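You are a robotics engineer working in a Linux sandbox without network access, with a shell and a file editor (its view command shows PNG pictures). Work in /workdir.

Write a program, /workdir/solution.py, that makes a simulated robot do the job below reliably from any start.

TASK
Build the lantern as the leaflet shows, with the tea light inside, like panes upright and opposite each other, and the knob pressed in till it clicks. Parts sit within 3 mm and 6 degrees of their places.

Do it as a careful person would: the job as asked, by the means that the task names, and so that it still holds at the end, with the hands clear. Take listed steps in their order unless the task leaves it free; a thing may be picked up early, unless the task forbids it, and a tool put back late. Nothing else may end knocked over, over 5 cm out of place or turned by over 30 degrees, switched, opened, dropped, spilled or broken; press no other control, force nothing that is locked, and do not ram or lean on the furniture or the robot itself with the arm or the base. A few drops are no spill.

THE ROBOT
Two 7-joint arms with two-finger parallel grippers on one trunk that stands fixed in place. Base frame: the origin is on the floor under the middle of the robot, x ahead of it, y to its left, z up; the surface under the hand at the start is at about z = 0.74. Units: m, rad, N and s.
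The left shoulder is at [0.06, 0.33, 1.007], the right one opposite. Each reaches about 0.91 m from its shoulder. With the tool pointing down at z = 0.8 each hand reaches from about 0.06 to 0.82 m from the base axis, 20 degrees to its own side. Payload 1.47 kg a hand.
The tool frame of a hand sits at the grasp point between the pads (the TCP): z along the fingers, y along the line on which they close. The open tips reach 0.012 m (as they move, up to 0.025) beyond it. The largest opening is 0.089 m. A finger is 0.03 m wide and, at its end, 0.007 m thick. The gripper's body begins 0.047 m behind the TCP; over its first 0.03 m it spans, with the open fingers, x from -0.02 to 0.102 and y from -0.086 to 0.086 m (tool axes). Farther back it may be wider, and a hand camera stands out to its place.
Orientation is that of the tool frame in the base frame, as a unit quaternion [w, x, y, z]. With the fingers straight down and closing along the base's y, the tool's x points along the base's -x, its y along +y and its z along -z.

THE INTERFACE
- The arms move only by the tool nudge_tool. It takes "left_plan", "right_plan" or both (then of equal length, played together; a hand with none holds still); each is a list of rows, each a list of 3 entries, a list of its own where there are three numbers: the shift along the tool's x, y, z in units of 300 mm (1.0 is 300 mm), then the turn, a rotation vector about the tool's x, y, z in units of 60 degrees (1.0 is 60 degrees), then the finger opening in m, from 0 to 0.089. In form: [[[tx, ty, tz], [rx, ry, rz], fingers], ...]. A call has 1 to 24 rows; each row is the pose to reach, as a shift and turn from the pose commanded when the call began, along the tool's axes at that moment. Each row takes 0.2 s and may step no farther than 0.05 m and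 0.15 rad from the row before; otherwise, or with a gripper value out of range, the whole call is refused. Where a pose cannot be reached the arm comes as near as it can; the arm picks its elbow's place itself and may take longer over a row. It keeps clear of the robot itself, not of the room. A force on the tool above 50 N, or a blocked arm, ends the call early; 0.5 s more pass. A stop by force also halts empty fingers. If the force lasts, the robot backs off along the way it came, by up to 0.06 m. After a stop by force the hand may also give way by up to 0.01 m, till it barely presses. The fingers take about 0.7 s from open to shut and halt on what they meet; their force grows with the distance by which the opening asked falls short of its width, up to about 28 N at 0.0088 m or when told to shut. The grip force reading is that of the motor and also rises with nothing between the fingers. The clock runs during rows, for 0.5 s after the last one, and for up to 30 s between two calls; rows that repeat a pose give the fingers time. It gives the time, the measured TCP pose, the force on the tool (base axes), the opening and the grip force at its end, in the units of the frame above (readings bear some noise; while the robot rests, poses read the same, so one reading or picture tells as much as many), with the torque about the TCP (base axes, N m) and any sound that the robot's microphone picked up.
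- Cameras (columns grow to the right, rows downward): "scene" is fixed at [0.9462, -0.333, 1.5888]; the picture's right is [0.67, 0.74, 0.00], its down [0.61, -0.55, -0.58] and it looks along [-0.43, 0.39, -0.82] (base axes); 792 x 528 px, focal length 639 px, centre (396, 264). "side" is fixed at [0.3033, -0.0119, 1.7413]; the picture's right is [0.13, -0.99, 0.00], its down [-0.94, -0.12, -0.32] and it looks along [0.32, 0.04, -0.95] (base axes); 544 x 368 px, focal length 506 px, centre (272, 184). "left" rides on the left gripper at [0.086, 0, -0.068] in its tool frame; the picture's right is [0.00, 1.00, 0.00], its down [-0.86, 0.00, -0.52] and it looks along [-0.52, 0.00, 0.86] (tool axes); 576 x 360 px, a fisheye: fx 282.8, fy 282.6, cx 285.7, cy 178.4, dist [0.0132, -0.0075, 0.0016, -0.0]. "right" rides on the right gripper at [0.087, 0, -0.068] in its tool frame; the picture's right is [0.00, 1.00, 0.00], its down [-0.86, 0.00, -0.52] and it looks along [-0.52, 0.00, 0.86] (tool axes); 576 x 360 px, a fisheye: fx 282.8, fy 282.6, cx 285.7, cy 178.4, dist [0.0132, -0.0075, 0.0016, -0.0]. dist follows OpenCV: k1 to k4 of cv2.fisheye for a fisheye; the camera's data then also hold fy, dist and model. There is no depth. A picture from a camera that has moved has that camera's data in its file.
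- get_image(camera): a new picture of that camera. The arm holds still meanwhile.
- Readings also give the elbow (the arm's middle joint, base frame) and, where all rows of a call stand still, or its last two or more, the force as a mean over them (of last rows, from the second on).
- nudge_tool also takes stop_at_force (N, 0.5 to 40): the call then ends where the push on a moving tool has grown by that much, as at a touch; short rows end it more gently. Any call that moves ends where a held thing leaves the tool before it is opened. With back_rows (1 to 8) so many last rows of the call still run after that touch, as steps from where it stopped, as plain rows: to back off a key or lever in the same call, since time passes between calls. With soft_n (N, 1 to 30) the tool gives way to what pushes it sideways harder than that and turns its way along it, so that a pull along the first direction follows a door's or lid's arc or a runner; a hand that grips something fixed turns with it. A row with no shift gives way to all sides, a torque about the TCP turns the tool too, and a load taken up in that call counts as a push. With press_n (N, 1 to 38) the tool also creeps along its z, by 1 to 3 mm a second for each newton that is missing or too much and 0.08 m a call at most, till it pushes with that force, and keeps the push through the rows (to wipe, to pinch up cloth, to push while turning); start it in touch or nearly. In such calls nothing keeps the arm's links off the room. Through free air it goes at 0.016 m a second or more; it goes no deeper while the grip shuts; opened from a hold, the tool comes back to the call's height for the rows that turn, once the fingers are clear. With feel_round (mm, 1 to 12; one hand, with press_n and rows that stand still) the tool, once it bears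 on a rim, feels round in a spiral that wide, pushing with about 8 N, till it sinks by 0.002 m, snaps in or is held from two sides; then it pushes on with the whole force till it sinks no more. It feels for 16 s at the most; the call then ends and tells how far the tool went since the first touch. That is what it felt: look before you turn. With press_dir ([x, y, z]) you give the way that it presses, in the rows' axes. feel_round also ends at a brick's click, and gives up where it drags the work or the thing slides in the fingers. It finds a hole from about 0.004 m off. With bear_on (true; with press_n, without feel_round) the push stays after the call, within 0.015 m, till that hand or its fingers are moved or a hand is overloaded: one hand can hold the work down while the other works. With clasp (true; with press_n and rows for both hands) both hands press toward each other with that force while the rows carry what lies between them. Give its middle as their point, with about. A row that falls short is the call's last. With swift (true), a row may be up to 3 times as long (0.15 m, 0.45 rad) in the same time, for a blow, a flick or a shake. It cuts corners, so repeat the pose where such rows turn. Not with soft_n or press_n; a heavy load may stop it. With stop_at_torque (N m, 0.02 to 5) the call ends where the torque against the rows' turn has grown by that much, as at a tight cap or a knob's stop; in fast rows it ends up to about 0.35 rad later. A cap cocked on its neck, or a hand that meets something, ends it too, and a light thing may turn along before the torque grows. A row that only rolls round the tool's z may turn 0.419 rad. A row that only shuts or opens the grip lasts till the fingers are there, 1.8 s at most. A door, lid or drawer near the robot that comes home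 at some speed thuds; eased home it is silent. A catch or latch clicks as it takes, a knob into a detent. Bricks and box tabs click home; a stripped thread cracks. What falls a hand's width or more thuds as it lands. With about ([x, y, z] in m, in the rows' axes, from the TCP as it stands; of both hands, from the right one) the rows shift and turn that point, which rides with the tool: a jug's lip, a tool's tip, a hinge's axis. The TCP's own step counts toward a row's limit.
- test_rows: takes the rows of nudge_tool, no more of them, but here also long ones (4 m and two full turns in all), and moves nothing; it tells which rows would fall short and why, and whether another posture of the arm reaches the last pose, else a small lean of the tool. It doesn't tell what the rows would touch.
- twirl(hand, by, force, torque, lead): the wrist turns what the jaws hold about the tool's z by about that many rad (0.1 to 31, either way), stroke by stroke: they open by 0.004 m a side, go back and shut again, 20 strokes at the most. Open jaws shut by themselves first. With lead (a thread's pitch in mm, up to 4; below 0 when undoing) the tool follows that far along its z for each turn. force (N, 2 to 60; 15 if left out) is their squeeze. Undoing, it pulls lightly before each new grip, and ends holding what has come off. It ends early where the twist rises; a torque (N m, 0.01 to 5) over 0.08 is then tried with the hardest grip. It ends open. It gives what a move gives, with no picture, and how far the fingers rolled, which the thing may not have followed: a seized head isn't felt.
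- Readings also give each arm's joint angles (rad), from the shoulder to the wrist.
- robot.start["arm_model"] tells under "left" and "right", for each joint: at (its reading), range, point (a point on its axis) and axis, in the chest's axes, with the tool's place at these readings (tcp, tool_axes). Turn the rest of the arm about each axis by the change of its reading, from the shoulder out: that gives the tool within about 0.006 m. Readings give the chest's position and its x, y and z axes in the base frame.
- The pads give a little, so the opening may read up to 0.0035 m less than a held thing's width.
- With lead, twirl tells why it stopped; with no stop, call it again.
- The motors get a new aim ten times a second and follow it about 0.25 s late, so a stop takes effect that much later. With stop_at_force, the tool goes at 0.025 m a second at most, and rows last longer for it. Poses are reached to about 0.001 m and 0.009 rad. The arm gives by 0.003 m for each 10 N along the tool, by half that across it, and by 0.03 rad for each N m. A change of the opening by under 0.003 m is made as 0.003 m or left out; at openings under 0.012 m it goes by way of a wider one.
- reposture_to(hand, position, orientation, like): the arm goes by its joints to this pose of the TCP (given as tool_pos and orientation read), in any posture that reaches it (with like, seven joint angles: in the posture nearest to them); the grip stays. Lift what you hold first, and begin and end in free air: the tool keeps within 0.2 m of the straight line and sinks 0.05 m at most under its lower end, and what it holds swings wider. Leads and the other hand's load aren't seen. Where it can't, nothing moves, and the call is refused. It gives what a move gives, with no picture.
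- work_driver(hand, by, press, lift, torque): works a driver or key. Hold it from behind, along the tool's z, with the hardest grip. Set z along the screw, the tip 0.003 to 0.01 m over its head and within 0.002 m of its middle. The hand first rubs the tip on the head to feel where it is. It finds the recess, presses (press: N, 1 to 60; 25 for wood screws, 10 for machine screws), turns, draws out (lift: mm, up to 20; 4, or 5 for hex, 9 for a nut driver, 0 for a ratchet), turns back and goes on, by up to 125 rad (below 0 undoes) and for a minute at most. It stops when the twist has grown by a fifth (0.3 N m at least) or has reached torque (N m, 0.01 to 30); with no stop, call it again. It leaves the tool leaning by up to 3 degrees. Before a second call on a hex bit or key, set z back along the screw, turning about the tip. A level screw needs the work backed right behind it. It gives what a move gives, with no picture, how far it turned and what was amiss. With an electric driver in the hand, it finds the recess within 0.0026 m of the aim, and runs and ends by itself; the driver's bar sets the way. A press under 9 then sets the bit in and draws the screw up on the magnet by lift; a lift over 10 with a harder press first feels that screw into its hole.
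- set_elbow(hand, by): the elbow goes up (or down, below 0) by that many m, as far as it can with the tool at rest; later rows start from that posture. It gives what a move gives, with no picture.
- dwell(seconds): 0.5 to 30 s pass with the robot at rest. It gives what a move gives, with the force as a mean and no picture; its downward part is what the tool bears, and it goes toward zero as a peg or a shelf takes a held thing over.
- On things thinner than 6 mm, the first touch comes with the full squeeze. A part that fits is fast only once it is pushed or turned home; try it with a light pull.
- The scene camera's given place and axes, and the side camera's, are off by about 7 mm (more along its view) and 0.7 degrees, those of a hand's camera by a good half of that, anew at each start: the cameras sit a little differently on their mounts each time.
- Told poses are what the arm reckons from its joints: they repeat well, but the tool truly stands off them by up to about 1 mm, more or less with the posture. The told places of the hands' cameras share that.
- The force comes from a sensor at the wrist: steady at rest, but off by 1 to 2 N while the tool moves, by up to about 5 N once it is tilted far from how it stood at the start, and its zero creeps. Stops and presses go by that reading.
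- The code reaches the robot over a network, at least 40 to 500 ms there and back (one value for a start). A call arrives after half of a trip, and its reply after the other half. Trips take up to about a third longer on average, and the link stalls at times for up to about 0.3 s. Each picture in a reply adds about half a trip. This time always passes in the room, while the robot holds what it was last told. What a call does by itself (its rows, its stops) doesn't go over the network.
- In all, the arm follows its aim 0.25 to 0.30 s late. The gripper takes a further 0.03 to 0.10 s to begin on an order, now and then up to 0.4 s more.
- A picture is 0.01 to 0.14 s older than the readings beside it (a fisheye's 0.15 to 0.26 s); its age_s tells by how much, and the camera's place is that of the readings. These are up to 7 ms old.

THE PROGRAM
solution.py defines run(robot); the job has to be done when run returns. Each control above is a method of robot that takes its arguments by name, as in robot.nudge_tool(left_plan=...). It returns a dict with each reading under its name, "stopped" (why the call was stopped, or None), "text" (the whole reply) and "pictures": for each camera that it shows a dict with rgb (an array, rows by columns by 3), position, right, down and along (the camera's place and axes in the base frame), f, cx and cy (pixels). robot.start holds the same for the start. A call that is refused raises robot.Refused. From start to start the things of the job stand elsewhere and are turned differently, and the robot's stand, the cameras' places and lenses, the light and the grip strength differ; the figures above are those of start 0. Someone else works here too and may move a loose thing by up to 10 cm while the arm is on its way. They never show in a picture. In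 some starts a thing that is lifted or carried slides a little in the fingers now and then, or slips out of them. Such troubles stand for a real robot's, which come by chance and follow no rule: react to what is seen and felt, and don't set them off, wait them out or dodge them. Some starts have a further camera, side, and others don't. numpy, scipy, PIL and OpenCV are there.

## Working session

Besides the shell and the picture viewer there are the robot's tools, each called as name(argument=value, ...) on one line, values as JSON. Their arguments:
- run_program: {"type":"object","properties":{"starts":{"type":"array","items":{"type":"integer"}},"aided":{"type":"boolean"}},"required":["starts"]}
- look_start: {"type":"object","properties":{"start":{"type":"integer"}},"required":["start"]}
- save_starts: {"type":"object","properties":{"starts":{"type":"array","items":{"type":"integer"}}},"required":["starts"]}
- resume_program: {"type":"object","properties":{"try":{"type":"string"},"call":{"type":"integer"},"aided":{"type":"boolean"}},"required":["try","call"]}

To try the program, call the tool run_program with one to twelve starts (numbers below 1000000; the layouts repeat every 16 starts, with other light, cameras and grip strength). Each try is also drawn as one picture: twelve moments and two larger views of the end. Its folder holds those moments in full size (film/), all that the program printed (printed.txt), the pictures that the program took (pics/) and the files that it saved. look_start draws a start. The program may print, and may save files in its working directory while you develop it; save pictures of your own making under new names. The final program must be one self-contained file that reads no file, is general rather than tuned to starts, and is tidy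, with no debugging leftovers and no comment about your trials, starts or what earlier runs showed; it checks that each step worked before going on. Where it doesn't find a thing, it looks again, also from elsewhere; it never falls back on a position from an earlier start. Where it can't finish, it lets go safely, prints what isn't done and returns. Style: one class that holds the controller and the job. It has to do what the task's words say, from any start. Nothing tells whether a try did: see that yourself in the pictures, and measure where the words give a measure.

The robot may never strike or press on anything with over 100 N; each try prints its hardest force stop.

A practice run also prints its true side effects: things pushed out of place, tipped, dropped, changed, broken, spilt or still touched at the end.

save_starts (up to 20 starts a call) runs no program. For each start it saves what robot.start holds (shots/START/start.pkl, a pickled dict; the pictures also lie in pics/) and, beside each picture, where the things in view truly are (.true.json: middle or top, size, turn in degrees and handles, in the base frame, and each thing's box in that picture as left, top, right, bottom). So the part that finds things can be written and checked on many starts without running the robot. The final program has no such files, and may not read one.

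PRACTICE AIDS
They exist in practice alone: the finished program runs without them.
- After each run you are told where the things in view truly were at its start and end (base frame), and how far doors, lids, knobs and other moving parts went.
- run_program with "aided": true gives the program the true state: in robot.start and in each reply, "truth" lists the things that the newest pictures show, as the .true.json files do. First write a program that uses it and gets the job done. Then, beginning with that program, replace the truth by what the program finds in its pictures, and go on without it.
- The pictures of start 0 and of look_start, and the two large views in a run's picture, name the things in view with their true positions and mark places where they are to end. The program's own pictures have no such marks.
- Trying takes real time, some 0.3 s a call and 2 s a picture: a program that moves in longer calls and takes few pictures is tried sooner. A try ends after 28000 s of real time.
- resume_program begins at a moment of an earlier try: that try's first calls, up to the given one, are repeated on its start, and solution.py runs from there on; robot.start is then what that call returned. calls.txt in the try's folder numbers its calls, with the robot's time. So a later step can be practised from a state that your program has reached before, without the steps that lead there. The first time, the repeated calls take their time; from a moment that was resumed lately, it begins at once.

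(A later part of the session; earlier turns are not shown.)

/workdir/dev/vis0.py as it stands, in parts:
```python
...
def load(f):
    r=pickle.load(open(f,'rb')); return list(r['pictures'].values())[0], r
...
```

```bash
cd /workdir; cat dev/lib0.py dev/kin1.py dev/vis0.py dev/cal0.py dev/pm.py dev/summ.py
```

```text
import numpy as np, cv2, pickle, time
from scipy.spatial.transform import Rotation as Rot
def q2R(q): return Rot.from_quat([q[1],q[2],q[3],q[0]]).as_matrix()
def R2q(R):
    q=Rot.from_matrix(R).as_quat(); return [float(q[3]),float(q[0]),float(q[1]),float(q[2])]
def Rz(a): return Rot.from_rotvec([0,0,a]).as_matrix()
def Ry(a): return Rot.from_rotvec([0,a,0]).as_matrix()
def Rx(a): return Rot.from_rotvec([a,0,0]).as_matrix()
DOWN=np.diag([-1.,1,-1])
def down(yaw=0,pitch=0): return Rz(np.radians(yaw))@DOWN@Ry(np.radians(pitch))
class B:
    def __init__(s,robot):
        s.r=robot; s.last=robot.start; s.n=0
        s.cmd={h:s.pose(h) for h in('left','right')}
        s.grip={h:min(0.089,robot.start[h+'_width']) for h in('left','right')}
    def pose(s,h): return np.array(s.last[h+'_tool_pos']),q2R(s.last[h+'_orientation'])
    def move(s,h,p=None,R=None,w=None,step=0.04,astep=0.13,hold=0,anchor=True,**kw):
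        if anchor: s.cmd[h]=s.pose(h)
        p0,R0=s.cmd[h]
        p=p0 if p is None else np.array(p,float); R=R0 if R is None else R
        if w is not None: s.grip[h]=w
        rv=Rot.from_matrix(R0.T@R).as_rotvec()
        n=max(1,int(np.ceil(max(np.linalg.norm(p-p0)/step,np.linalg.norm(rv)/astep))))
        way=[(p0+(p-p0)*k/n,R0@Rot.from_rotvec(rv*k/n).as_matrix()) for k in range(1,n+1)]
        way+=[way[-1]]*hold
        while way:
            part,way=way[:24],way[24:]
            pc,Rc=s.cmd[h]
            rows=[[(Rc.T@(a-pc)/0.3).tolist(),(Rot.from_matrix(Rc.T@b).as_rotvec()/(np.pi/3)).tolist(),s.grip[h]] for a,b in part]
            s.last=s.r.nudge_tool(**{h+'_plan':rows},**kw)
            s.cmd[h]=part[-1]
            if np.linalg.norm(s.pose(h)[0]-part[-1][0])>0.004: s.cmd[h]=s.pose(h)
            if s.last['stopped']:
                print('STOP',s.last['stopped']); s.cmd[h]=s.pose(h); break
        pm,Rm=s.pose(h)
        print(h,'t',s.last['t'],'aim',p.round(4),'err mm',((pm-p)*1e3).round(1),'deg',np.degrees(Rot.from_matrix(Rm@R.T).as_rotvec()).round(2),'F',s.last[h+'_wrist_force'],'w',s.last[h+'_width'],'g',s.last[h+'_gripper_force'])
        return s.last
    def pic(s,c,name):
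        r=s.r.get_image(camera=c)
        r=dict(r); r['state']={k:v for k,v in s.last.items() if k!='pictures'}
        pickle.dump(r,open(f'{name}.pkl','wb'))
        return r
    def cam_at(s,h,campos,R):
        s.move(h,np.array(campos)-R@np.array([0.0865,0,-0.068]),R)
    def view(s,h,pt,R,d,name):
        along=R@np.array([-0.517,0,0.856])
        s.cam_at(h,np.array(pt)-along*d,R); s.move(h,hold=1,anchor=False); s.pic(h,name)
def skew(a): return np.array([[0,-a[2],a[1]],[a[2],0,-a[0]],[-a[1],a[0],0]])
class Kin:
    def __init__(s,start,h):
        m=start['arm_model'][h]; s.at=np.array(m['at']); s.ax=np.array(m['axis']); s.ax/=np.linalg.norm(s.ax,axis=1,keepdims=True)
        C=np.array(start['chest axes']).T
        s.ax=s.ax@C.T; s.pt=np.array(m['point'])@C.T+start['chest position']; s.tcp=C@m['tcp']+start['chest position']; s.R=C@np.array(m['tool_axes']).T
        s.lim=np.array(m['range']); s.sg=np.sign(s.ax[0,2])
    def fk(s,q):
        n=len(q); R=np.tile(np.eye(3),(n,1,1)); t=np.zeros((n,3)); P=[];A=[]
        for j in range(7):
            P.append(R@s.pt[j]+t); A.append(R@s.ax[j]); K=skew(s.ax[j]); d=(q[:,j]-s.at[j])[:,None,None]
            R=R@(np.eye(3)+np.sin(d)*K+(1-np.cos(d))*(K@K)); t=P[-1]-R@s.pt[j]
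        return R@s.tcp+t,R@s.R,np.stack(P,1),np.stack(A,1)
    def ik(s,p,R,q3=0):
        w=p-R[:,2]*0.2-s.pt[0]; az=np.arctan2(w[1],w[0])
        q=np.array([[s.sg*az,0.3,q3,1.7,0,1.0,0]]); q[0,6]=0
        _,R0,_,A=s.fk(q); q[0,6]=np.arctan2(np.cross(R0[0,:,0],R[:,0])@A[0,6],R0[0,:,0]@R[:,0])
        for _ in range(60):
            p1,R1,P,A=s.fk(q); e=np.r_[p-p1[0],0.3*Rot.from_matrix(R@R1[0].T).as_rotvec()]
            J=np.hstack([np.cross(A[0],p1[0]-P[0]),0.3*A[0]]).T; J[:,2]=0
            dq=J.T@np.linalg.solve(J@J.T+1e-4*np.eye(6),e); q+=dq/max(1,np.abs(dq).max()/0.3)
        q[0,6]=(q[0,6]+np.pi)%(2*np.pi)-np.pi
        return q[0],np.linalg.norm(e)
def goto(b,h,p,R,q3=0):
    p=np.array(p,float); q,e=Kin(b.r.start,h).ik(p,R,q3); t=b.last['t']
    b.last=b.r.reposture_to(hand=h,position=p.tolist(),orientation=R2q(R),like=q.tolist()); b.cmd[h]=(p,R)
    pm,Rm=b.pose(h)
    print('goto',h,round(b.last['t']-t,1),'s',round(e,4),q.round(2),np.round(b.last[h+'_joint angles'],2),((pm-p)*1e3).round(1),np.degrees(Rot.from_matrix(Rm@R.T).as_rotvec()).round(2),b.last['stopped'])
def servo(b,h,p,R,n=3,**kw):
    for _ in range(n):
        pm,Rm=b.pose(h); pc,Rc=b.cmd[h]
        b.move(h,pc+(p-pm),R@Rm.T@Rc,anchor=False,**kw); pm,Rm=b.pose(h)
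        print('   servo',((pm-p)*1e3).round(1),np.degrees(Rot.from_matrix(Rm@R.T).as_rotvec()).round(2))
def extra(r): print('   >>',r['stopped'],[l for l in r['text'].split('\n') if not l.startswith(('left','right','t:','chest'))])
import numpy as np, cv2, pickle
from types import SimpleNamespace as NS
from scipy.spatial.transform import Rotation as Rot
from scipy.optimize import least_squares
from scipy import ndimage
def rv(v): return Rot.from_rotvec(v).as_matrix()
def Rz(a): return rv([0,0,a])
def mkview(pic,fix=np.zeros(6)):
    R=np.column_stack([pic['right'],pic['down'],pic['along']]); u,_,vt=np.linalg.svd(R); R=u@vt
    p=np.array(pic['position'],float)
    v=NS(p0=p,R0=R,f=np.array([pic['f'],pic.get('fy',pic['f'])]),c=np.array([pic['cx'],pic['cy']]),dist=pic.get('dist'),rgb=pic['rgb'].astype(np.float32))
    return refix(v,fix)
def refix(v,fix):
    v.p=v.p0+v.R0@fix[:3]; v.R=v.R0@rv(fix[3:6]); return v
def proj(v,P):
    Q=(np.asarray(P)-v.p)@v.R
    if v.dist is None: return Q[...,:2]/Q[...,2:]*v.f+v.c
    r=np.hypot(Q[...,0],Q[...,1])+1e-12; t=np.arctan2(r,Q[...,2]); k=v.dist; t2=t*t
    td=t*(1+t2*(k[0]+t2*(k[1]+t2*(k[2]+t2*k[3]))))
    return Q[...,:2]*(td/r)[...,None]*v.f+v.c
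def rays(v,px):
    m=(np.asarray(px,float)-v.c)/v.f
    if v.dist is None: d=np.concatenate([m,np.ones(m.shape[:-1]+(1,))],-1)
    else:
        td=np.linalg.norm(m,axis=-1)+1e-12; t=td.copy(); k=v.dist
        for _ in range(5):
            t2=t*t; t=td/(1+t2*(k[0]+t2*(k[1]+t2*(k[2]+t2*k[3]))))
        d=np.concatenate([m*(np.sin(t)/td)[...,None],np.cos(t)[...,None]],-1)
    d=d@v.R.T
    return d/np.linalg.norm(d,axis=-1,keepdims=True)
def onz(v,px,z):
    d=rays(v,px); return v.p+d*((z-v.p[2])/d[...,2])[...,None]
def sample(img,px):
    px=px.astype(np.float32)
    return cv2.remap(img,px[...,0],px[...,1],cv2.INTER_CUBIC,borderMode=cv2.BORDER_REPLICATE)
def plane(v,o,a,b,ha,hb,res):
    u=np.arange(-ha,ha+res/2,res); w=np.arange(-hb,hb+res/2,res)
    P=np.asarray(o)+u[None,:,None]*np.asarray(a)+w[:,None,None]*np.asarray(b)
    return sample(v.rgb,proj(v,P))
def load(f):
    r=pickle.load(open(f,'rb')); return list(r['pictures'].values())[0], r
def gridpic(im,ha,hb,res,step=0.01,gam=0.7):
    im=(255*(np.clip(im,0,255)/255)**gam).astype(np.uint8)[:,:,::-1].copy()
    o=im.copy()
    for k in range(-20,21):
        x=int(round((k*step+ha)/res)); y=int(round((k*step+hb)/res))
        cv2.line(o,(x,0),(x,im.shape[0]),(255,255,0) if k else (0,0,255),1); cv2.line(o,(0,y),(im.shape[1],y),(255,255,0) if k else (0,0,255),1)
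    return cv2.addWeighted(im,0.7,o,0.3,0)
def square(h,c=(0,0),n=5,m=0.75):
    # points and outward normals
    t=np.linspace(-m,m,n)*h; P=[];N=[]
    for a in range(4):
        nx,ny=np.cos(a*np.pi/2),np.sin(a*np.pi/2)
        for s in t: P.append([c[0]+nx*h-ny*s,c[1]+ny*h+nx*s,0]); N.append([nx,ny,0])
    return np.array(P),np.array(N)
def find_edges(v,chan,P,N,rng):
    """P points, N direction toward the low side. returns px, normal, offset, strength"""
    u=proj(v,P); T=np.cross(N,[0,0,1.]); t=proj(v,P+T*1e-4)-u; t/=np.linalg.norm(t,axis=1,keepdims=True)
    n=np.stack([t[:,1],-t[:,0]],1); n*=np.sign(((proj(v,P+N*1e-4)-u)*n).sum(1))[:,None]
    s=np.arange(-rng-1.5,rng+1.51,0.5)
    prof=sum(sample(chan,u[:,None]+s[None,:,None]*n[:,None]+k*t[:,None]) for k in(-1,0,1))/3
    g=-ndimage.gaussian_filter1d(prof,1.4,axis=1,order=1,mode='nearest')
    i=np.argmax(g[:,3:-3],1)+3; r=np.arange(len(i)); a,b,c=g[r,i-1],g[r,i],g[r,i+1]
    off=s[i]+0.5*np.clip(0.5*(a-c)/np.minimum(a-2*b+c,-1e-6),-1,1)
    return u+off[:,None]*n,n,off,b
import sys; sys.path.insert(0,'dev')
from vis0 import *
np.set_printoptions(precision=2,suppress=True,linewidth=200)
pics=[load(f'runs/003_start0/base{k}.pkl') for k in range(12)]
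V=[mkview(p[0]) for p in pics]
def model(d):
    H,p,h,r=d[:4]
    P,N=square(H,n=20); Ps=[P];Ns=[N]
    for sx in(-1,1):
        for sy in(-1,1):
            P,N=square(h,(sx*p,sy*p),n=3,m=0.45); Ps.append(P);Ns.append(-N)
    return np.vstack(Ps),np.vstack(Ns)
def world(x,P,N):
    R=Rz(x[3]); return P@R.T+x[:3],N@R.T
x=np.r_[0.594,0.035,0.754,np.radians(102),np.zeros(6),0.06,0.042,0.0055,0.02]
def chan(v): return v.rgb[...,0]*1.0-v.rgb[...,2]*0.6
for rng in (12,8,5,3,2,2):
    obs=[]
    for v in V:
        refix(v,x[4:10]); P,N=world(x,*model(x[10:]))
        u,n,off,st=find_edges(v,chan(v),P,N,rng)
        ok=(st>4)&(u[:,1]>3)&(u[:,1]<225)
        obs.append((u,n,ok))
    def res(x,split=False):
        o=[]
        P,N=world(x,*model(x[10:]))
        for v,(u,n,ok) in zip(V,obs):
            refix(v,x[4:10]); o.append(((proj(v,P)-u)*n).sum(1)[ok])
        if split: return o
        return np.concatenate(o+[[(x[10]-0.06)*1e4*(rng>3),(x[13]-0.02)*1e3]])
    s=least_squares(res,x,loss='soft_l1',f_scale=0.5,x_scale=1e-3); x=s.x
    print(rng,x[:3]*1e3,np.degrees(x[3]),x[4:7]*1e3,np.degrees(x[7:10]),x[10:]*1e3,np.std(s.fun))
print([round(float(np.std(r)),2) for r in res(x,True)])
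# per view pose
for k,(v,(u,n,ok)) in enumerate(zip(V,obs)):
    refix(v,x[4:10])
    def r2(y):
        P,N=world(y,*model(x[10:])); return ((proj(v,P)-u)*n).sum(1)[ok]
    s=least_squares(r2,x[:4],loss='soft_l1',f_scale=0.3,x_scale=1e-3)
    print(k,ok.sum(),(s.x[:3]-x[:3])*1e3,np.degrees(s.x[3]-x[3]).round(2),np.std(s.fun).round(2),pics[k][1]['state']['left_joint angles'])
np.save('dev/fix0_left.npy',x[4:10])
import sys,cv2,numpy as np,pickle
# pm.py out scale cols dir names...   (name or name:x0,y0,x1,y1)
out,sc,cols,d=sys.argv[1],float(sys.argv[2]),int(sys.argv[3]),sys.argv[4]
ims=[]
for f in sys.argv[5:]:
    n,_,c=f.partition(':')
    i=list(pickle.load(open(f'{d}/{n}.pkl','rb'))['pictures'].values())[0]['rgb'][:,:,::-1]
    if c:
        x0,y0,x1,y1=map(int,c.split(',')); i=i[y0:y1,x0:x1]
        i=(255*(i/255.)**0.7).astype(np.uint8)
    i=cv2.resize(i,None,fx=sc,fy=sc,interpolation=cv2.INTER_CUBIC if sc>1 else cv2.INTER_AREA)
    cv2.putText(i,f,(4,14),0,0.5,(255,255,0),1); ims.append(i)
H=max(i.shape[0] for i in ims);W=max(i.shape[1] for i in ims)
rows=(len(ims)+cols-1)//cols
o=np.zeros((rows*H,cols*W,3),np.uint8)
for k,i in enumerate(ims): o[(k//cols)*H:(k//cols)*H+i.shape[0],(k%cols)*W:(k%cols)*W+i.shape[1]]=i
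cv2.imwrite(out,o)
import json,pickle,glob
for s in range(16):
    d=pickle.load(open(f'shots/{s}/start.pkl','rb'))
    th={}
    print('== start',s,list(d['pictures']), d['left_tool_pos'], d['right_tool_pos'], d['chest position'], d['pictures']['scene']['position'], d['pictures']['scene']['f'])
    seen=set()
    for f in sorted(glob.glob(f'shots/{s}/pics/*.true.json'),key=lambda f:'scene' not in f):
        for t in json.load(open(f))['things']:
            k=(t['name'],tuple(t['centre']))
            if k in seen: continue
            seen.add(k)
            print('  ',t['name'],t['centre'],t['size'],t['yaw'],t['tilt'],t['foot_top_z'], '' if 'scene' in f else f)
```

```bash
cd /workdir; python dev/pm.py view/a.png 0.8 4 runs/006_start16 sleft0 sleft1 sleft2 sleft3 sright0 sright1 sright2 sright3; ls runs/006_start16 runs/006_start16/pics | head -80; python dev/summ.py | head -50
```

```text
runs/006_start16:
calls.txt
carleft0.pkl
carleft1.pkl
carleft2.pkl
carleft3.pkl
carleft4.pkl
carleft5.pkl
carleft6.pkl
carright0.pkl
carright1.pkl
carright2.pkl
carright3.pkl
carright4.pkl
carright5.pkl
carright6.pkl
cleft0.pkl
cleft1.pkl
cleft2.pkl
cleft3.pkl
cleft4.pkl
cleft5.pkl
cleft6.pkl
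cright0.pkl
cright1.pkl
cright2.pkl
cright3.pkl
cright4.pkl
cright5.pkl
cright6.pkl
film
film.png
gripleft.pkl
gripright.pkl
pics
preleft.pkl
preright.pkl
printed.txt
sleft0.pkl
sleft1.pkl
sleft2.pkl
sleft3.pkl
solution.py
sright0.pkl
sright1.pkl
sright2.pkl
sright3.pkl
truth.pkl

runs/006_start16/pics:
000_left.json
000_left.png
000_right.json
000_right.png
000_scene.json
000_scene.png
000_side.json
000_side.png
006_left.json
006_left.png
009_left.json
009_left.png
012_left.json
012_left.png
014_left.json
014_left.png
017_left.json
017_left.png
019_left.json
019_left.png
021_left.json
021_left.png
024_left.json
024_left.png
026_left.json
026_left.png
029_left.json
029_left.png
031_left.json
031_left.png
== start 0 ['scene', 'right', 'left', 'side'] [0.47, 0.3039, 1.0132] [0.4408, -0.14, 1.0527] [0.0, -0.0, 1.0071] [ 0.9462 -0.333   1.5888] 639.1
   lantern base [0.594, 0.035, 0.747] [0.12, 0.12, 0.014] 102.0 0 [0.74, 0.754] 
   grooved post [0.716, 0.367, 0.808] [0.018, 0.018, 0.121] 87.0 0 [0.748, 0.869] 
   grooved post [0.714, 0.315, 0.808] [0.018, 0.018, 0.121] 177.0 0 [0.748, 0.869] 
   grooved post [0.711, 0.263, 0.808] [0.018, 0.018, 0.121] 87.0 0 [0.748, 0.869] 
   grooved post [0.709, 0.211, 0.808] [0.018, 0.018, 0.121] 177.0 0 [0.748, 0.869] 
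   battery tea light [0.479, 0.021, 0.76] [0.038, 0.038, 0.041] -19.0 0 [0.74, 0.781] 
   red star pane [0.639, -0.095, 0.797] [0.073, 0.003, 0.104] 17.0 2 [0.745, 0.849] 
   green tree pane [0.67, -0.191, 0.797] [0.073, 0.003, 0.104] 17.0 2 [0.745, 0.849] 
   red star pane [0.654, -0.143, 0.797] [0.073, 0.003, 0.104] 17.0 2 [0.745, 0.849] 
   green tree pane [0.685, -0.238, 0.797] [0.073, 0.003, 0.104] 17.0 2 [0.745, 0.849] 
   top frame [0.503, 0.368, 0.757] [0.12, 0.12, 0.007] -52.0 0 [0.754, 0.761] 
   lantern roof [0.436, -0.101, 0.76] [0.072, 0.072, 0.04] 102.0 0 [0.74, 0.78] 
   brass knob [0.751, 0.442, 0.747] [0.018, 0.018, 0.03] 65.0 79 [0.733, 0.761] 
   frame rest [0.503, 0.368, 0.747] [0.08, 0.11, 0.014] -52.0 0 [0.74, 0.754] 
   post block [0.711, 0.263, 0.748] [0.256, 0.056, 0.016] -93.0 0 [0.74, 0.756] 
   pane block [0.662, -0.166, 0.751] [0.2, 0.1, 0.023] -73.0 0 [0.74, 0.763] 
== start 1 ['scene', 'right', 'left', 'side'] [0.295, 0.6545, 1.0638] [0.387, -0.0636, 1.0645] [-0.0001, -0.0, 1.0071] [ 0.2178 -0.5175  1.4506] 681.3
   lantern base [0.512, 0.087, 0.747] [0.12, 0.12, 0.014] -13.0 0 [0.74, 0.754] 
   grooved post [0.678, 0.413, 0.808] [0.018, 0.018, 0.121] 85.0 0 [0.748, 0.869] 
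   grooved post [0.674, 0.361, 0.808] [0.018, 0.018, 0.121] 175.0 0 [0.748, 0.869] 
   grooved post [0.669, 0.309, 0.808] [0.018, 0.018, 0.121] 85.0 0 [0.748, 0.869] 
   grooved post [0.665, 0.257, 0.808] [0.018, 0.018, 0.121] 175.0 0 [0.748, 0.869] 
   battery tea light [0.446, 0.269, 0.76] [0.038, 0.038, 0.041] 112.0 0 [0.74, 0.781] 
   red star pane [0.707, 0.071, 0.797] [0.073, 0.003, 0.104] 1.0 2 [0.745, 0.849] 
   green tree pane [0.709, -0.029, 0.797] [0.073, 0.003, 0.104] 1.0 2 [0.745, 0.849] 
   red star pane [0.708, 0.021, 0.797] [0.073, 0.003, 0.104] 1.0 2 [0.745, 0.849] 
   green tree pane [0.71, -0.079, 0.797] [0.073, 0.003, 0.104] 1.0 2 [0.745, 0.849] 
   top frame [0.47, 0.463, 0.757] [0.12, 0.12, 0.007] -86.0 0 [0.754, 0.761] 
   lantern roof [0.619, -0.177, 0.76] [0.072, 0.072, 0.04] -176.0 0 [0.74, 0.78] 
   brass knob [0.605, 0.238, 0.747] [0.018, 0.018, 0.03] -53.0 79 [0.736, 0.759] 
   frame rest [0.47, 0.463, 0.747] [0.08, 0.11, 0.014] -86.0 0 [0.74, 0.754] 
== start 2 ['scene', 'right', 'left', 'side'] [0.3474, 0.6086, 1.0269] [0.4452, -0.6737, 1.029] [0.0, -0.0002, 1.0069] [ 0.6959 -1.1941  1.8147] 725.3
   lantern base [0.623, 0.004, 0.747] [0.12, 0.12, 0.014] 92.0 0 [0.74, 0.754] 
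   grooved post [0.667, 0.377, 0.808] [0.018, 0.018, 0.121] 76.0 0 [0.748, 0.869] 
   grooved post [0.654, 0.327, 0.808] [0.018, 0.018, 0.121] 166.0 0 [0.748, 0.869] 
   grooved post [0.641, 0.277, 0.808] [0.018, 0.018, 0.121] 76.0 0 [0.748, 0.869] 
   grooved post [0.629, 0.226, 0.808] [0.018, 0.018, 0.121] 166.0 0 [0.748, 0.869] 
   battery tea light [0.472, 0.459, 0.76] [0.038, 0.038, 0.041] -10.0 0 [0.74, 0.781] 
   red star pane [0.555, -0.145, 0.797] [0.073, 0.003, 0.104] 22.0 2 [0.745, 0.849] 
   green tree pane [0.592, -0.238, 0.797] [0.073, 0.003, 0.104] 22.0 2 [0.745, 0.849] 
   red star pane [0.574, -0.191, 0.797] [0.073, 0.003, 0.104] 22.0 2 [0.745, 0.849] 
   green tree pane [0.61, -0.284, 0.797] [0.073, 0.003, 0.104] 22.0 2 [0.745, 0.849] 
   top frame [0.446, 0.289, 0.757] [0.12, 0.12, 0.007] -96.0 0 [0.754, 0.761] 
   lantern roof [0.422, -0.139, 0.76] [0.072, 0.072, 0.04] -7.0 0 [0.74, 0.78] 
   brass knob [0.546, 0.21, 0.747] [0.018, 0.018, 0.03] -161.0 79 [0.733, 0.761] 
   frame rest [0.446, 0.289, 0.747] [0.08, 0.11, 0.014] -96.0 0 [0.74, 0.754] 
== start 3 ['scene', 'right', 'left', 'side'] [0.3819, 0.2621, 1.0879] [0.4784, -0.1154, 1.0134] [-0.0001, -0.0001, 1.0069] [0.336  0.7533 1.5602] 488.2
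   lantern base [0.479, -0.047, 0.747] [0.12, 0.12, 0.014] -71.0 0 [0.74, 0.754] 
   grooved post [0.629, 0.499, 0.808] [0.018, 0.018, 0.121] 120.0 0 [0.748, 0.869] Traceback (most recent call last):
  File "/workdir/dev/summ.py", line 12, in <module>
    print('  ',t['name'],t['centre'],t['size'],t['yaw'],t['tilt'],t['foot_top_z'], '' if 'scene' in f else f)
    ~~~~~^^^^^^^^^^^^^^^^^^^^^^^^^^^^^^^^^^^^^^^^^^^^^^^^^^^^^^^^^^^^^^^^^^^^^^^^^^^^^^^^^^^^^^^^^^^^^^^^^^^^
BrokenPipeError: [Errno 32] Broken pipe
```

View /workdir/view/a.png

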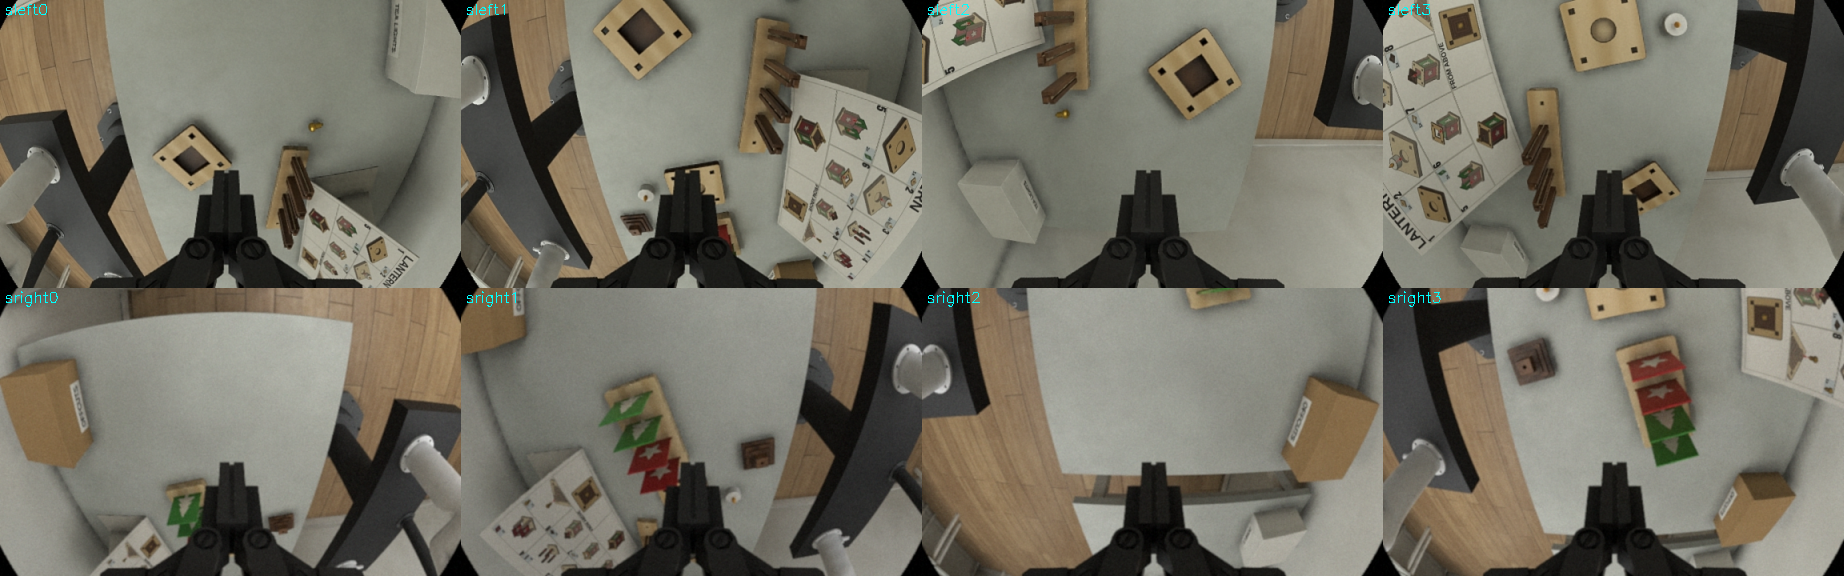

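View /workdir/start0/pics/000_scene.png

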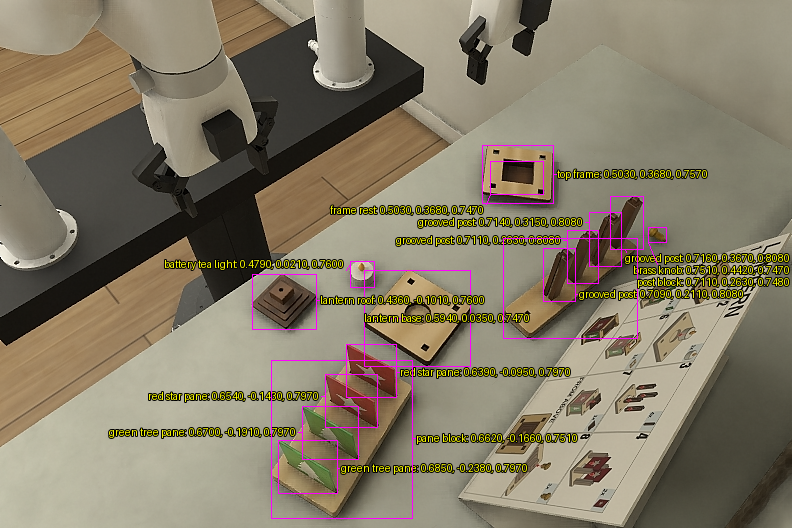

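```bash
cd /workdir; cat > dev/pm2.py <<'E'
import sys,cv2,numpy as np,pickle
# pm2.py out scale cols paths(without .pkl)...
out,sc,cols=sys.argv[1],float(sys.argv[2]),int(sys.argv[3])
ims=[]
for f in sys.argv[4:]:
    n,_,c=f.partition(':')
    i=list(pickle.load(open(f'{n}.pkl','rb'))['pictures'].values())[0]['rgb'][:,:,::-1]
    if c:
        x0,y0,x1,y1=map(int,c.split(',')); i=i[y0:y1,x0:x1]
        i=(255*(i/255.)**0.7).astype(np.uint8)
    i=cv2.resize(i,None,fx=sc,fy=sc,interpolation=cv2.INTER_CUBIC if sc>1 else cv2.INTER_AREA)
    cv2.putText(i,n[-14:],(4,14),0,0.5,(255,255,0),1); ims.append(i)
H=max(i.shape[0] for i in ims);W=max(i.shape[1] for i in ims)
rows=(len(ims)+cols-1)//cols
o=np.zeros((rows*H,cols*W,3),np.uint8)
for k,i in enumerate(ims): o[(k//cols)*H:(k//cols)*H+i.shape[0],(k%cols)*W:(k%cols)*W+i.shape[1]]=i
cv2.imwrite(out,o)
E
python dev/pm2.py view/a.png 0.8 4 $(for s in 17 18 19 20 21 22 23; do echo runs/006_start$s/sleft1 runs/006_start$s/sright3; done); python dev/pm2.py view/b.png 0.8 4 $(for s in 16 17 18 19; do echo runs/006_start$s/preleft runs/006_start$s/carleft1 runs/006_start$s/preright runs/006_start$s/carright1; done)
```

```text
(no output)
```

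View /workdir/view/a.png

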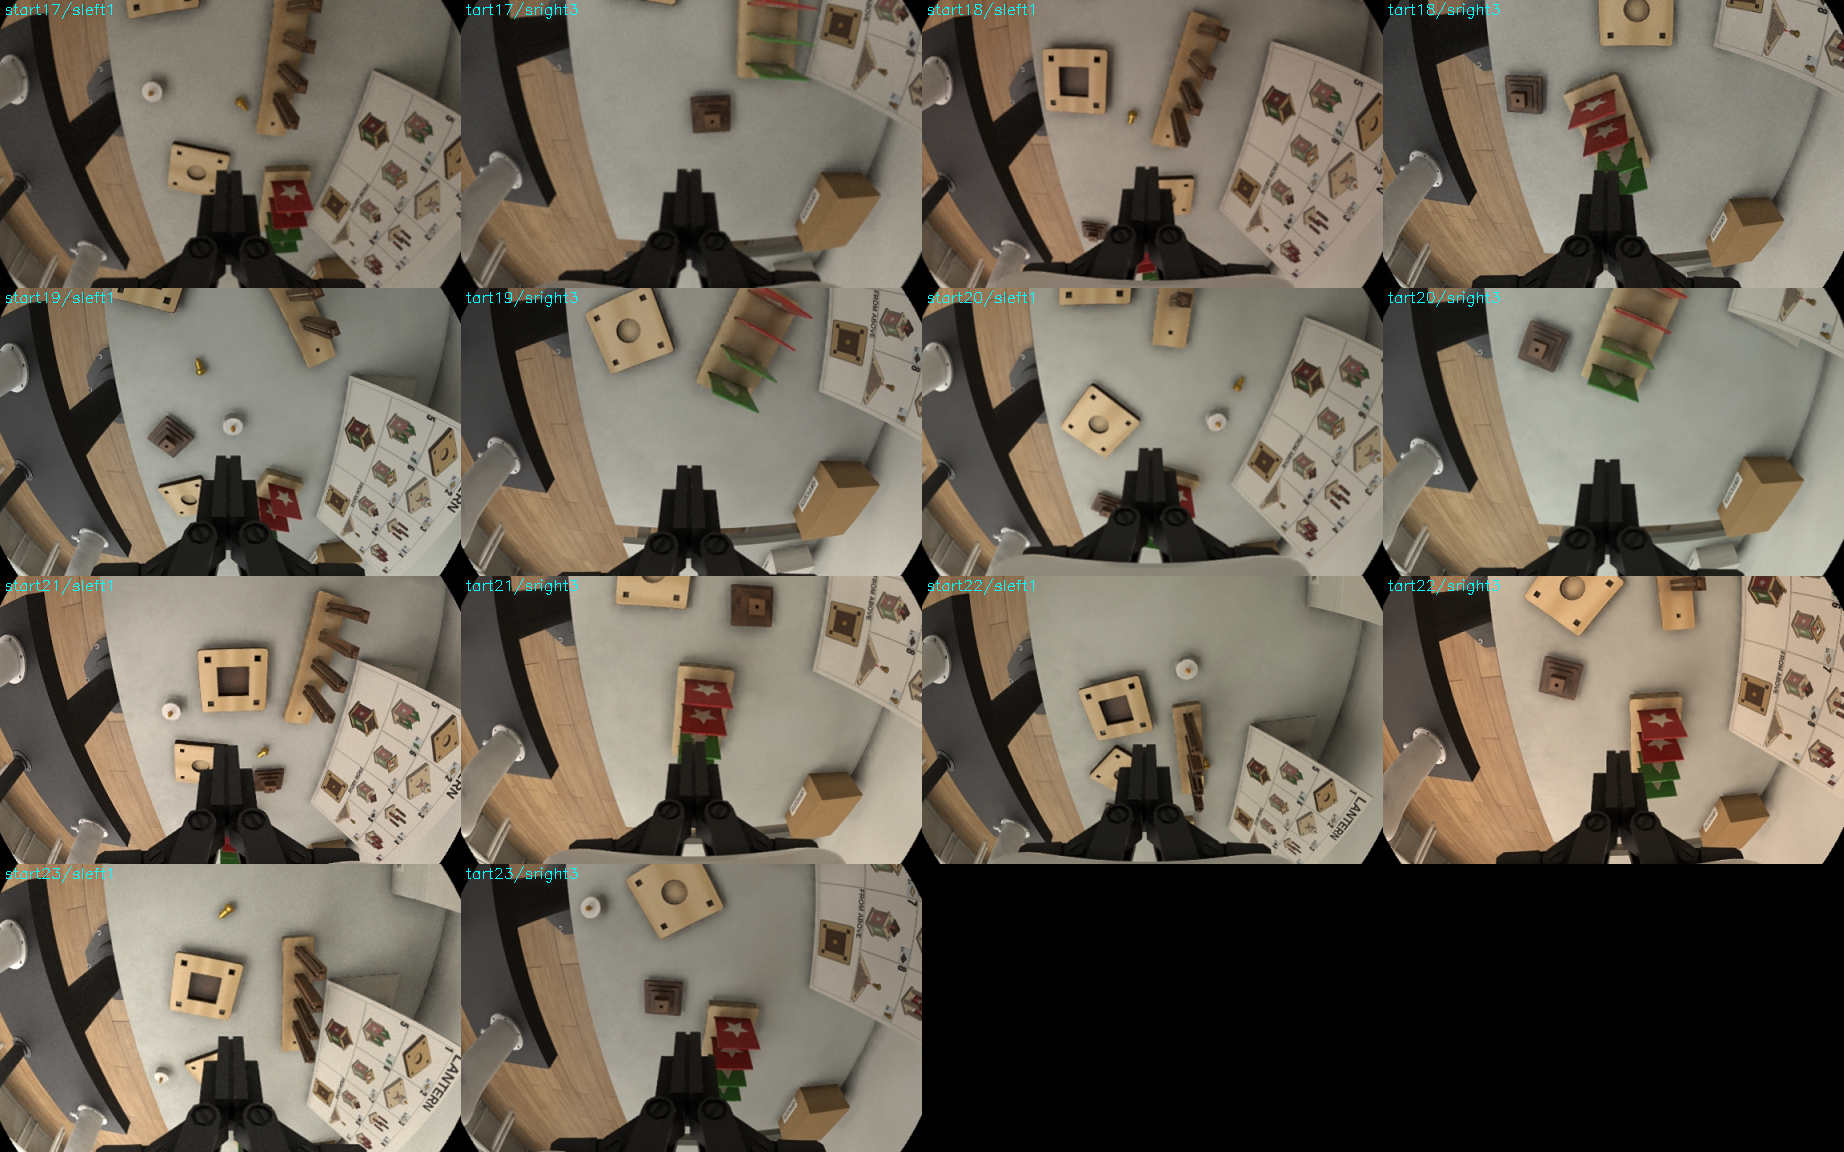

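View /workdir/view/b.png

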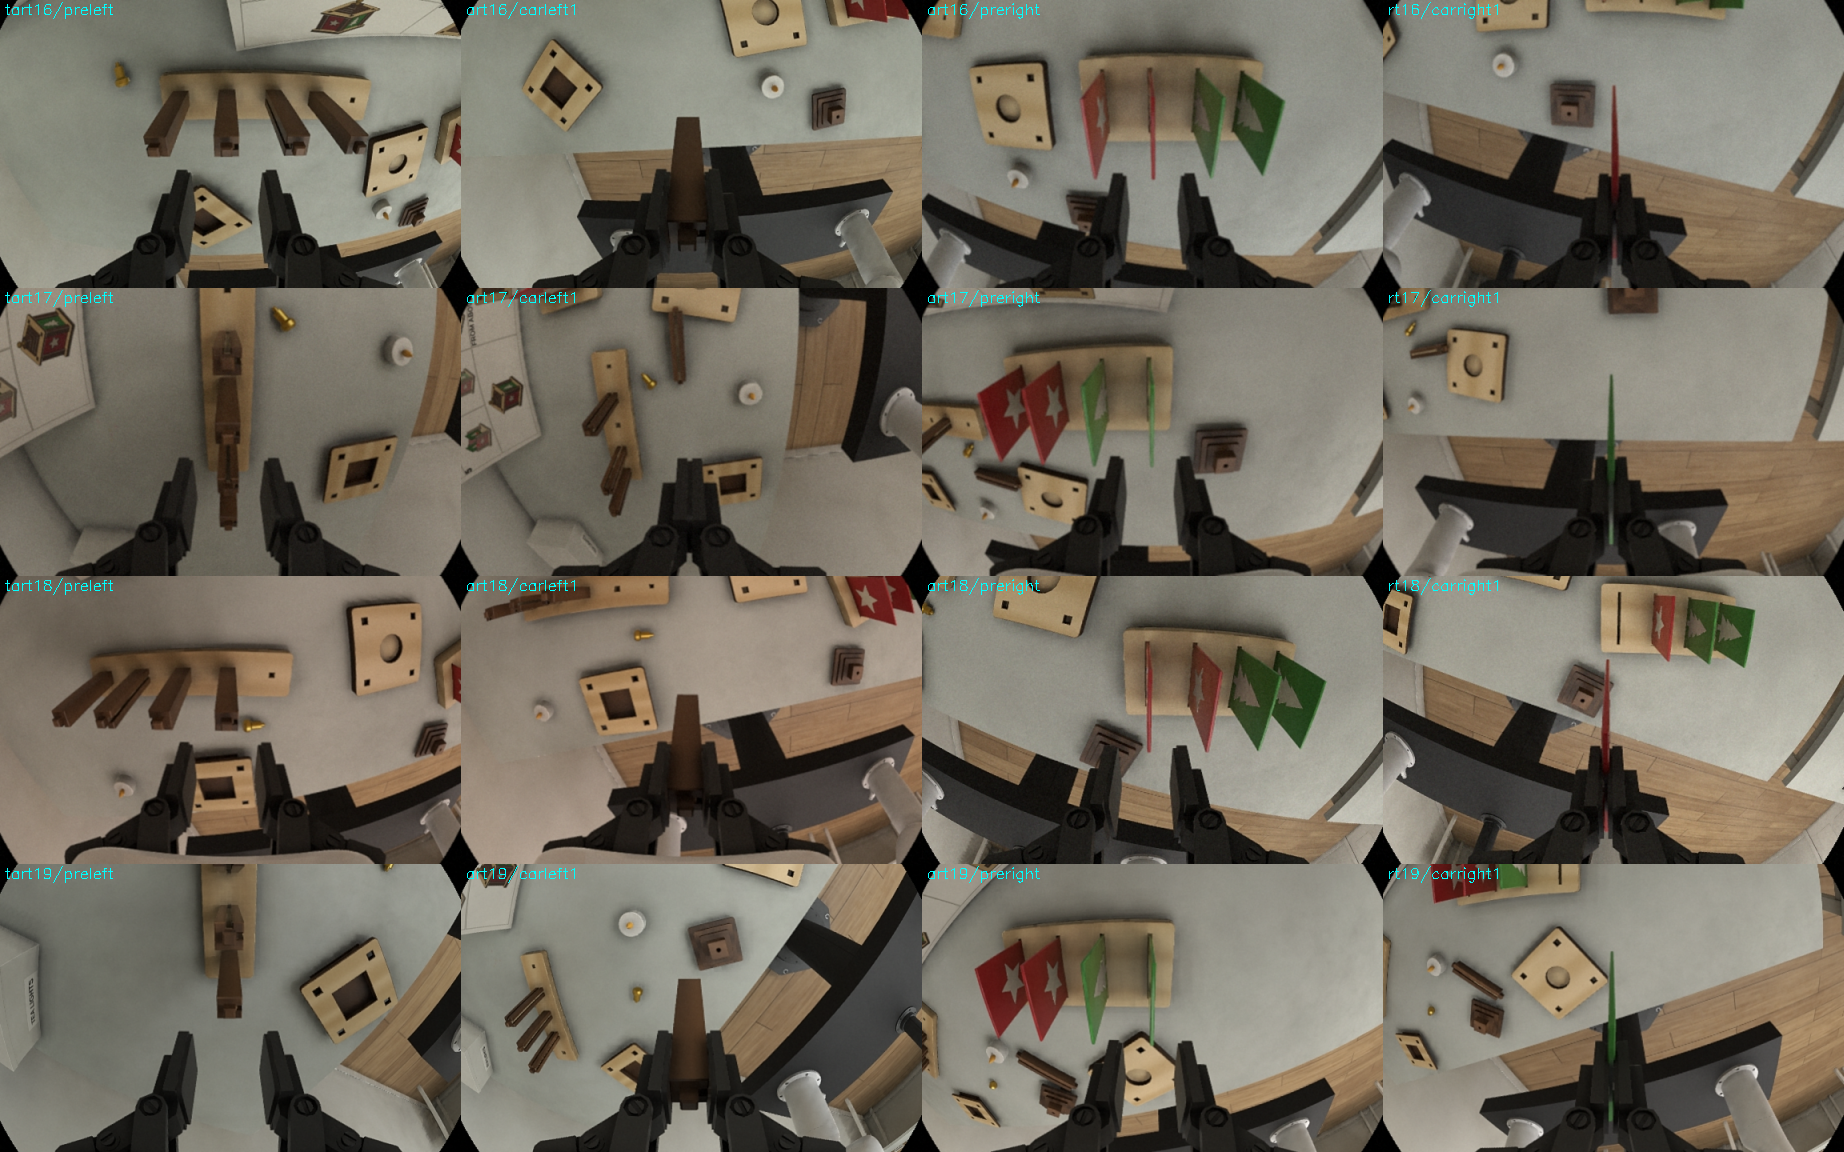

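```bash
cd /workdir; python dev/pm.py view/a.png 1.1 3 runs/003_start0 roof0 roof1 roof2 tea0 tea1 pane0 pane1 post1 post2; python - <<'E'
import pickle,numpy as np
for s in (16,18,20):
  for h in('left','right'):
    for n in ['pre','grip']+['car']*7:
        pass
    print(s,h)
    for n in [f'pre{h}']+[f'car{h}{k}' for k in range(7)]:
        try:r=pickle.load(open(f'runs/006_start{s}/{n}.pkl','rb'))['state']
        except: continue
        print('  ',n,np.round(r[h+'_tool_pos'],2),r[h+'_joint angles'])
d=pickle.load(open('shots/0/start.pkl','rb')); print(d['arm_model']['left']); print(d.keys())
E
```

```text
16 left
   preleft [0.71 0.31 0.93] [0.016, 0.695, 0.009, 1.159, -0.002, 1.286, -0.028]
   carleft0 [0.63 0.32 1.02] [0.017, 0.342, 0.01, 1.459, -0.002, 1.346, -0.024]
   carleft1 [0.5  0.15 1.02] [0.223, -0.01, 0.164, 1.902, 0.003, 1.251, 0.335]
   carleft2 [0.55 0.4  1.02] [-0.042, 0.063, -0.105, 1.813, 0.007, 1.271, -0.201]
   carleft3 [0.5  0.15 1.02] [0.22, -0.01, 0.168, 1.901, 0.003, 1.253, 0.337]
   carleft4 [0.55 0.4  1.02] [-0.054, 0.052, -0.091, 1.827, 0.005, 1.258, -0.148]
   carleft5 [0.5  0.15 1.02] [0.206, -0.007, 0.18, 1.894, 0.0, 1.251, 0.382]
   carleft6 [0.55 0.4  1.02] [-0.056, 0.052, -0.089, 1.829, 0.007, 1.258, -0.15]
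16 right
   preright [ 0.65 -0.14  0.93] [0.3, 0.559, 0.007, 1.386, -0.002, 1.196, 0.009]
   carright0 [ 0.57 -0.14  1.01] [0.325, 0.241, 0.028, 1.607, -0.005, 1.293, 0.056]
   carright1 [ 0.5  -0.15  1.02] [0.34, -0.01, 0.047, 1.901, 0.002, 1.251, 0.089]
   carright2 [ 0.55 -0.4   1.02] [0.066, 0.056, -0.215, 1.82, 0.012, 1.265, -0.45]
   carright3 [ 0.5  -0.15  1.02] [0.321, -0.007, 0.066, 1.897, 0.0, 1.251, 0.091]
   carright4 [ 0.55 -0.4   1.02] [0.042, 0.056, -0.187, 1.824, 0.009, 1.26, -0.15]
   carright5 [ 0.5  -0.15  1.02] [0.297, -0.01, 0.091, 1.897, -0.002, 1.255, 0.386]
   carright6 [ 0.55 -0.4   1.02] [0.028, 0.056, -0.171, 1.826, 0.009, 1.258, -0.148]
18 left
   preleft [0.63 0.23 0.93] [0.175, 0.394, 0.009, 1.628, -0.009, 1.121, -0.056]
   carleft0 [0.55 0.23 1.01] [0.183, 0.077, 0.024, 1.813, -0.002, 1.253, -0.033]
   carleft1 [0.5  0.15 1.02] [0.276, -0.009, 0.113, 1.897, 0.002, 1.255, 0.147]
   carleft2 [0.55 0.4  1.02] [0.005, 0.061, -0.152, 1.817, 0.009, 1.267, -0.391]
   carleft3 [0.5  0.15 1.02] [0.264, -0.009, 0.124, 1.899, 0.0, 1.253, 0.147]
   carleft4 [0.55 0.4  1.02] [-0.01, 0.063, -0.133, 1.815, 0.009, 1.269, -0.147]
   carleft5 [0.5  0.15 1.02] [0.246, -0.009, 0.138, 1.897, 0.003, 1.255, 0.384]
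   carleft6 [0.55 0.4  1.02] [-0.019, 0.061, -0.126, 1.815, 0.007, 1.269, -0.148]
18 right
   preright [ 0.55 -0.14  0.93] [0.344, 0.229, 0.014, 1.868, 0.002, 1.045, -0.026]
   carright0 [ 0.47 -0.14  1.01] [0.367, -0.077, 0.052, 1.995, 0.003, 1.223, 0.035]
   carright1 [ 0.5  -0.15  1.02] [0.349, -0.007, 0.037, 1.897, 0.0, 1.253, 0.002]
   carright2 [ 0.55 -0.4   1.02] [0.075, 0.058, -0.223, 1.82, 0.014, 1.265, -0.536]
   carright3 [ 0.5  -0.15  1.02] [0.33, -0.009, 0.059, 1.899, 0.0, 1.251, 0.005]
   carright4 [ 0.55 -0.4   1.02] [0.051, 0.054, -0.195, 1.827, 0.012, 1.258, -0.15]
   carright5 [ 0.5  -0.15  1.02] [0.304, -0.01, 0.084, 1.901, 0.0, 1.25, 0.387]
   carright6 [ 0.55 -0.4   1.02] [0.031, 0.059, -0.182, 1.82, 0.012, 1.262, -0.154]
20 left
   preleft [0.62 0.4  0.93] [-0.119, 0.337, 0.002, 1.709, -0.002, 1.096, -0.236]
   carleft0 [0.54 0.4  1.02] [-0.129, 0.016, -0.007, 1.881, -0.002, 1.246, -0.257]
   carleft1 [0.5  0.15 1.02] [0.129, -0.01, 0.26, 1.899, 0.002, 1.255, 0.267]
   carleft2 [0.55 0.4  1.02] [-0.129, 0.061, -0.014, 1.817, 0.0, 1.265, -0.264]
   carleft3 [0.5  0.15 1.02] [0.14, -0.007, 0.251, 1.894, 0.0, 1.257, 0.269]
   carleft4 [0.55 0.4  1.02] [-0.129, 0.059, -0.016, 1.819, 0.003, 1.265, -0.152]
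   carleft5 [0.5  0.15 1.02] [0.14, 0.0, 0.248, 1.887, 0.002, 1.255, 0.393]
   carleft6 [0.55 0.4  1.02] [-0.119, 0.061, -0.021, 1.813, 0.003, 1.269, -0.138]
20 right
   preright [ 0.59 -0.12  0.93] [0.368, 0.347, 0.005, 1.707, -0.002, 1.087, 0.738]
   carright0 [ 0.51 -0.12  1.01] [0.4, 0.045, 0.033, 1.857, -0.002, 1.237, 0.799]
   carright1 [ 0.5  -0.15  1.02] [0.375, -0.009, 0.014, 1.897, 0.0, 1.251, 0.754]
   carright2 [ 0.55 -0.4   1.02] [0.096, 0.054, -0.246, 1.827, 0.016, 1.26, 0.209]
   carright3 [ 0.5  -0.15  1.02] [0.351, -0.005, 0.038, 1.894, -0.002, 1.253, 0.756]
   carright4 [ 0.55 -0.4   1.02] [0.061, 0.061, -0.208, 1.817, 0.009, 1.267, -0.143]
   carright5 [ 0.5  -0.15  1.02] [0.316, -0.014, 0.072, 1.901, 0.005, 1.257, 0.386]
   carright6 [ 0.55 -0.4   1.02] [0.042, 0.059, -0.19, 1.817, 0.012, 1.269, -0.15]
{'at': [1.30481, -0.51156, -1.03603, 2.12145, -0.44925, 1.32348, -2.69461], 'range': [[-3.05433, 3.05433], [-2.02458, 2.05949], [-3.05433, 3.05433], [-0.05236, 3.15905], [-3.05433, 3.05433], [-1.65806, 3.10669], [-3.05433, 3.05433]], 'point': [[0.06, 0.33, 0.0], [0.06, 0.33, 0.0], [0.0223, 0.4684, 0.2555], [0.072, 0.4578, 0.2686], [0.4014, 0.337, 0.2529], [0.4014, 0.337, 0.2529], [0.47, 0.304, 0.156]], 'axis': [[0.0, 0.0, -1.0], [0.9648, 0.2628, 0.0], [0.1287, -0.4724, -0.8719], [0.2945, 0.8578, -0.4213], [-0.8743, 0.4198, 0.2436], [0.4329, 0.9015, 0.0], [-0.0011, 0.0005, 1.0]], 'slides': [False, False, False, False, False, False, False], 'tcp': [0.4702, 0.3039, 0.0062], 'tool_axes': [[-1.0, 0.0007, -0.0011], [0.0007, 1.0, -0.0005], [0.0011, -0.0005, -1.0]]}
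dict_keys(['stopped', 'text', 't', 'left_tool_pos', 'left_orientation', 'left_wrist_force', 'left_wrist_torque', 'left_width', 'left_gripper_force', 'left_joint angles', 'left_elbow', 'right_tool_pos', 'right_orientation', 'right_wrist_force', 'right_wrist_torque', 'right_width', 'right_gripper_force', 'right_joint angles', 'right_elbow', 'chest position', 'chest axes', 'pictures', 'arm_model'])
```

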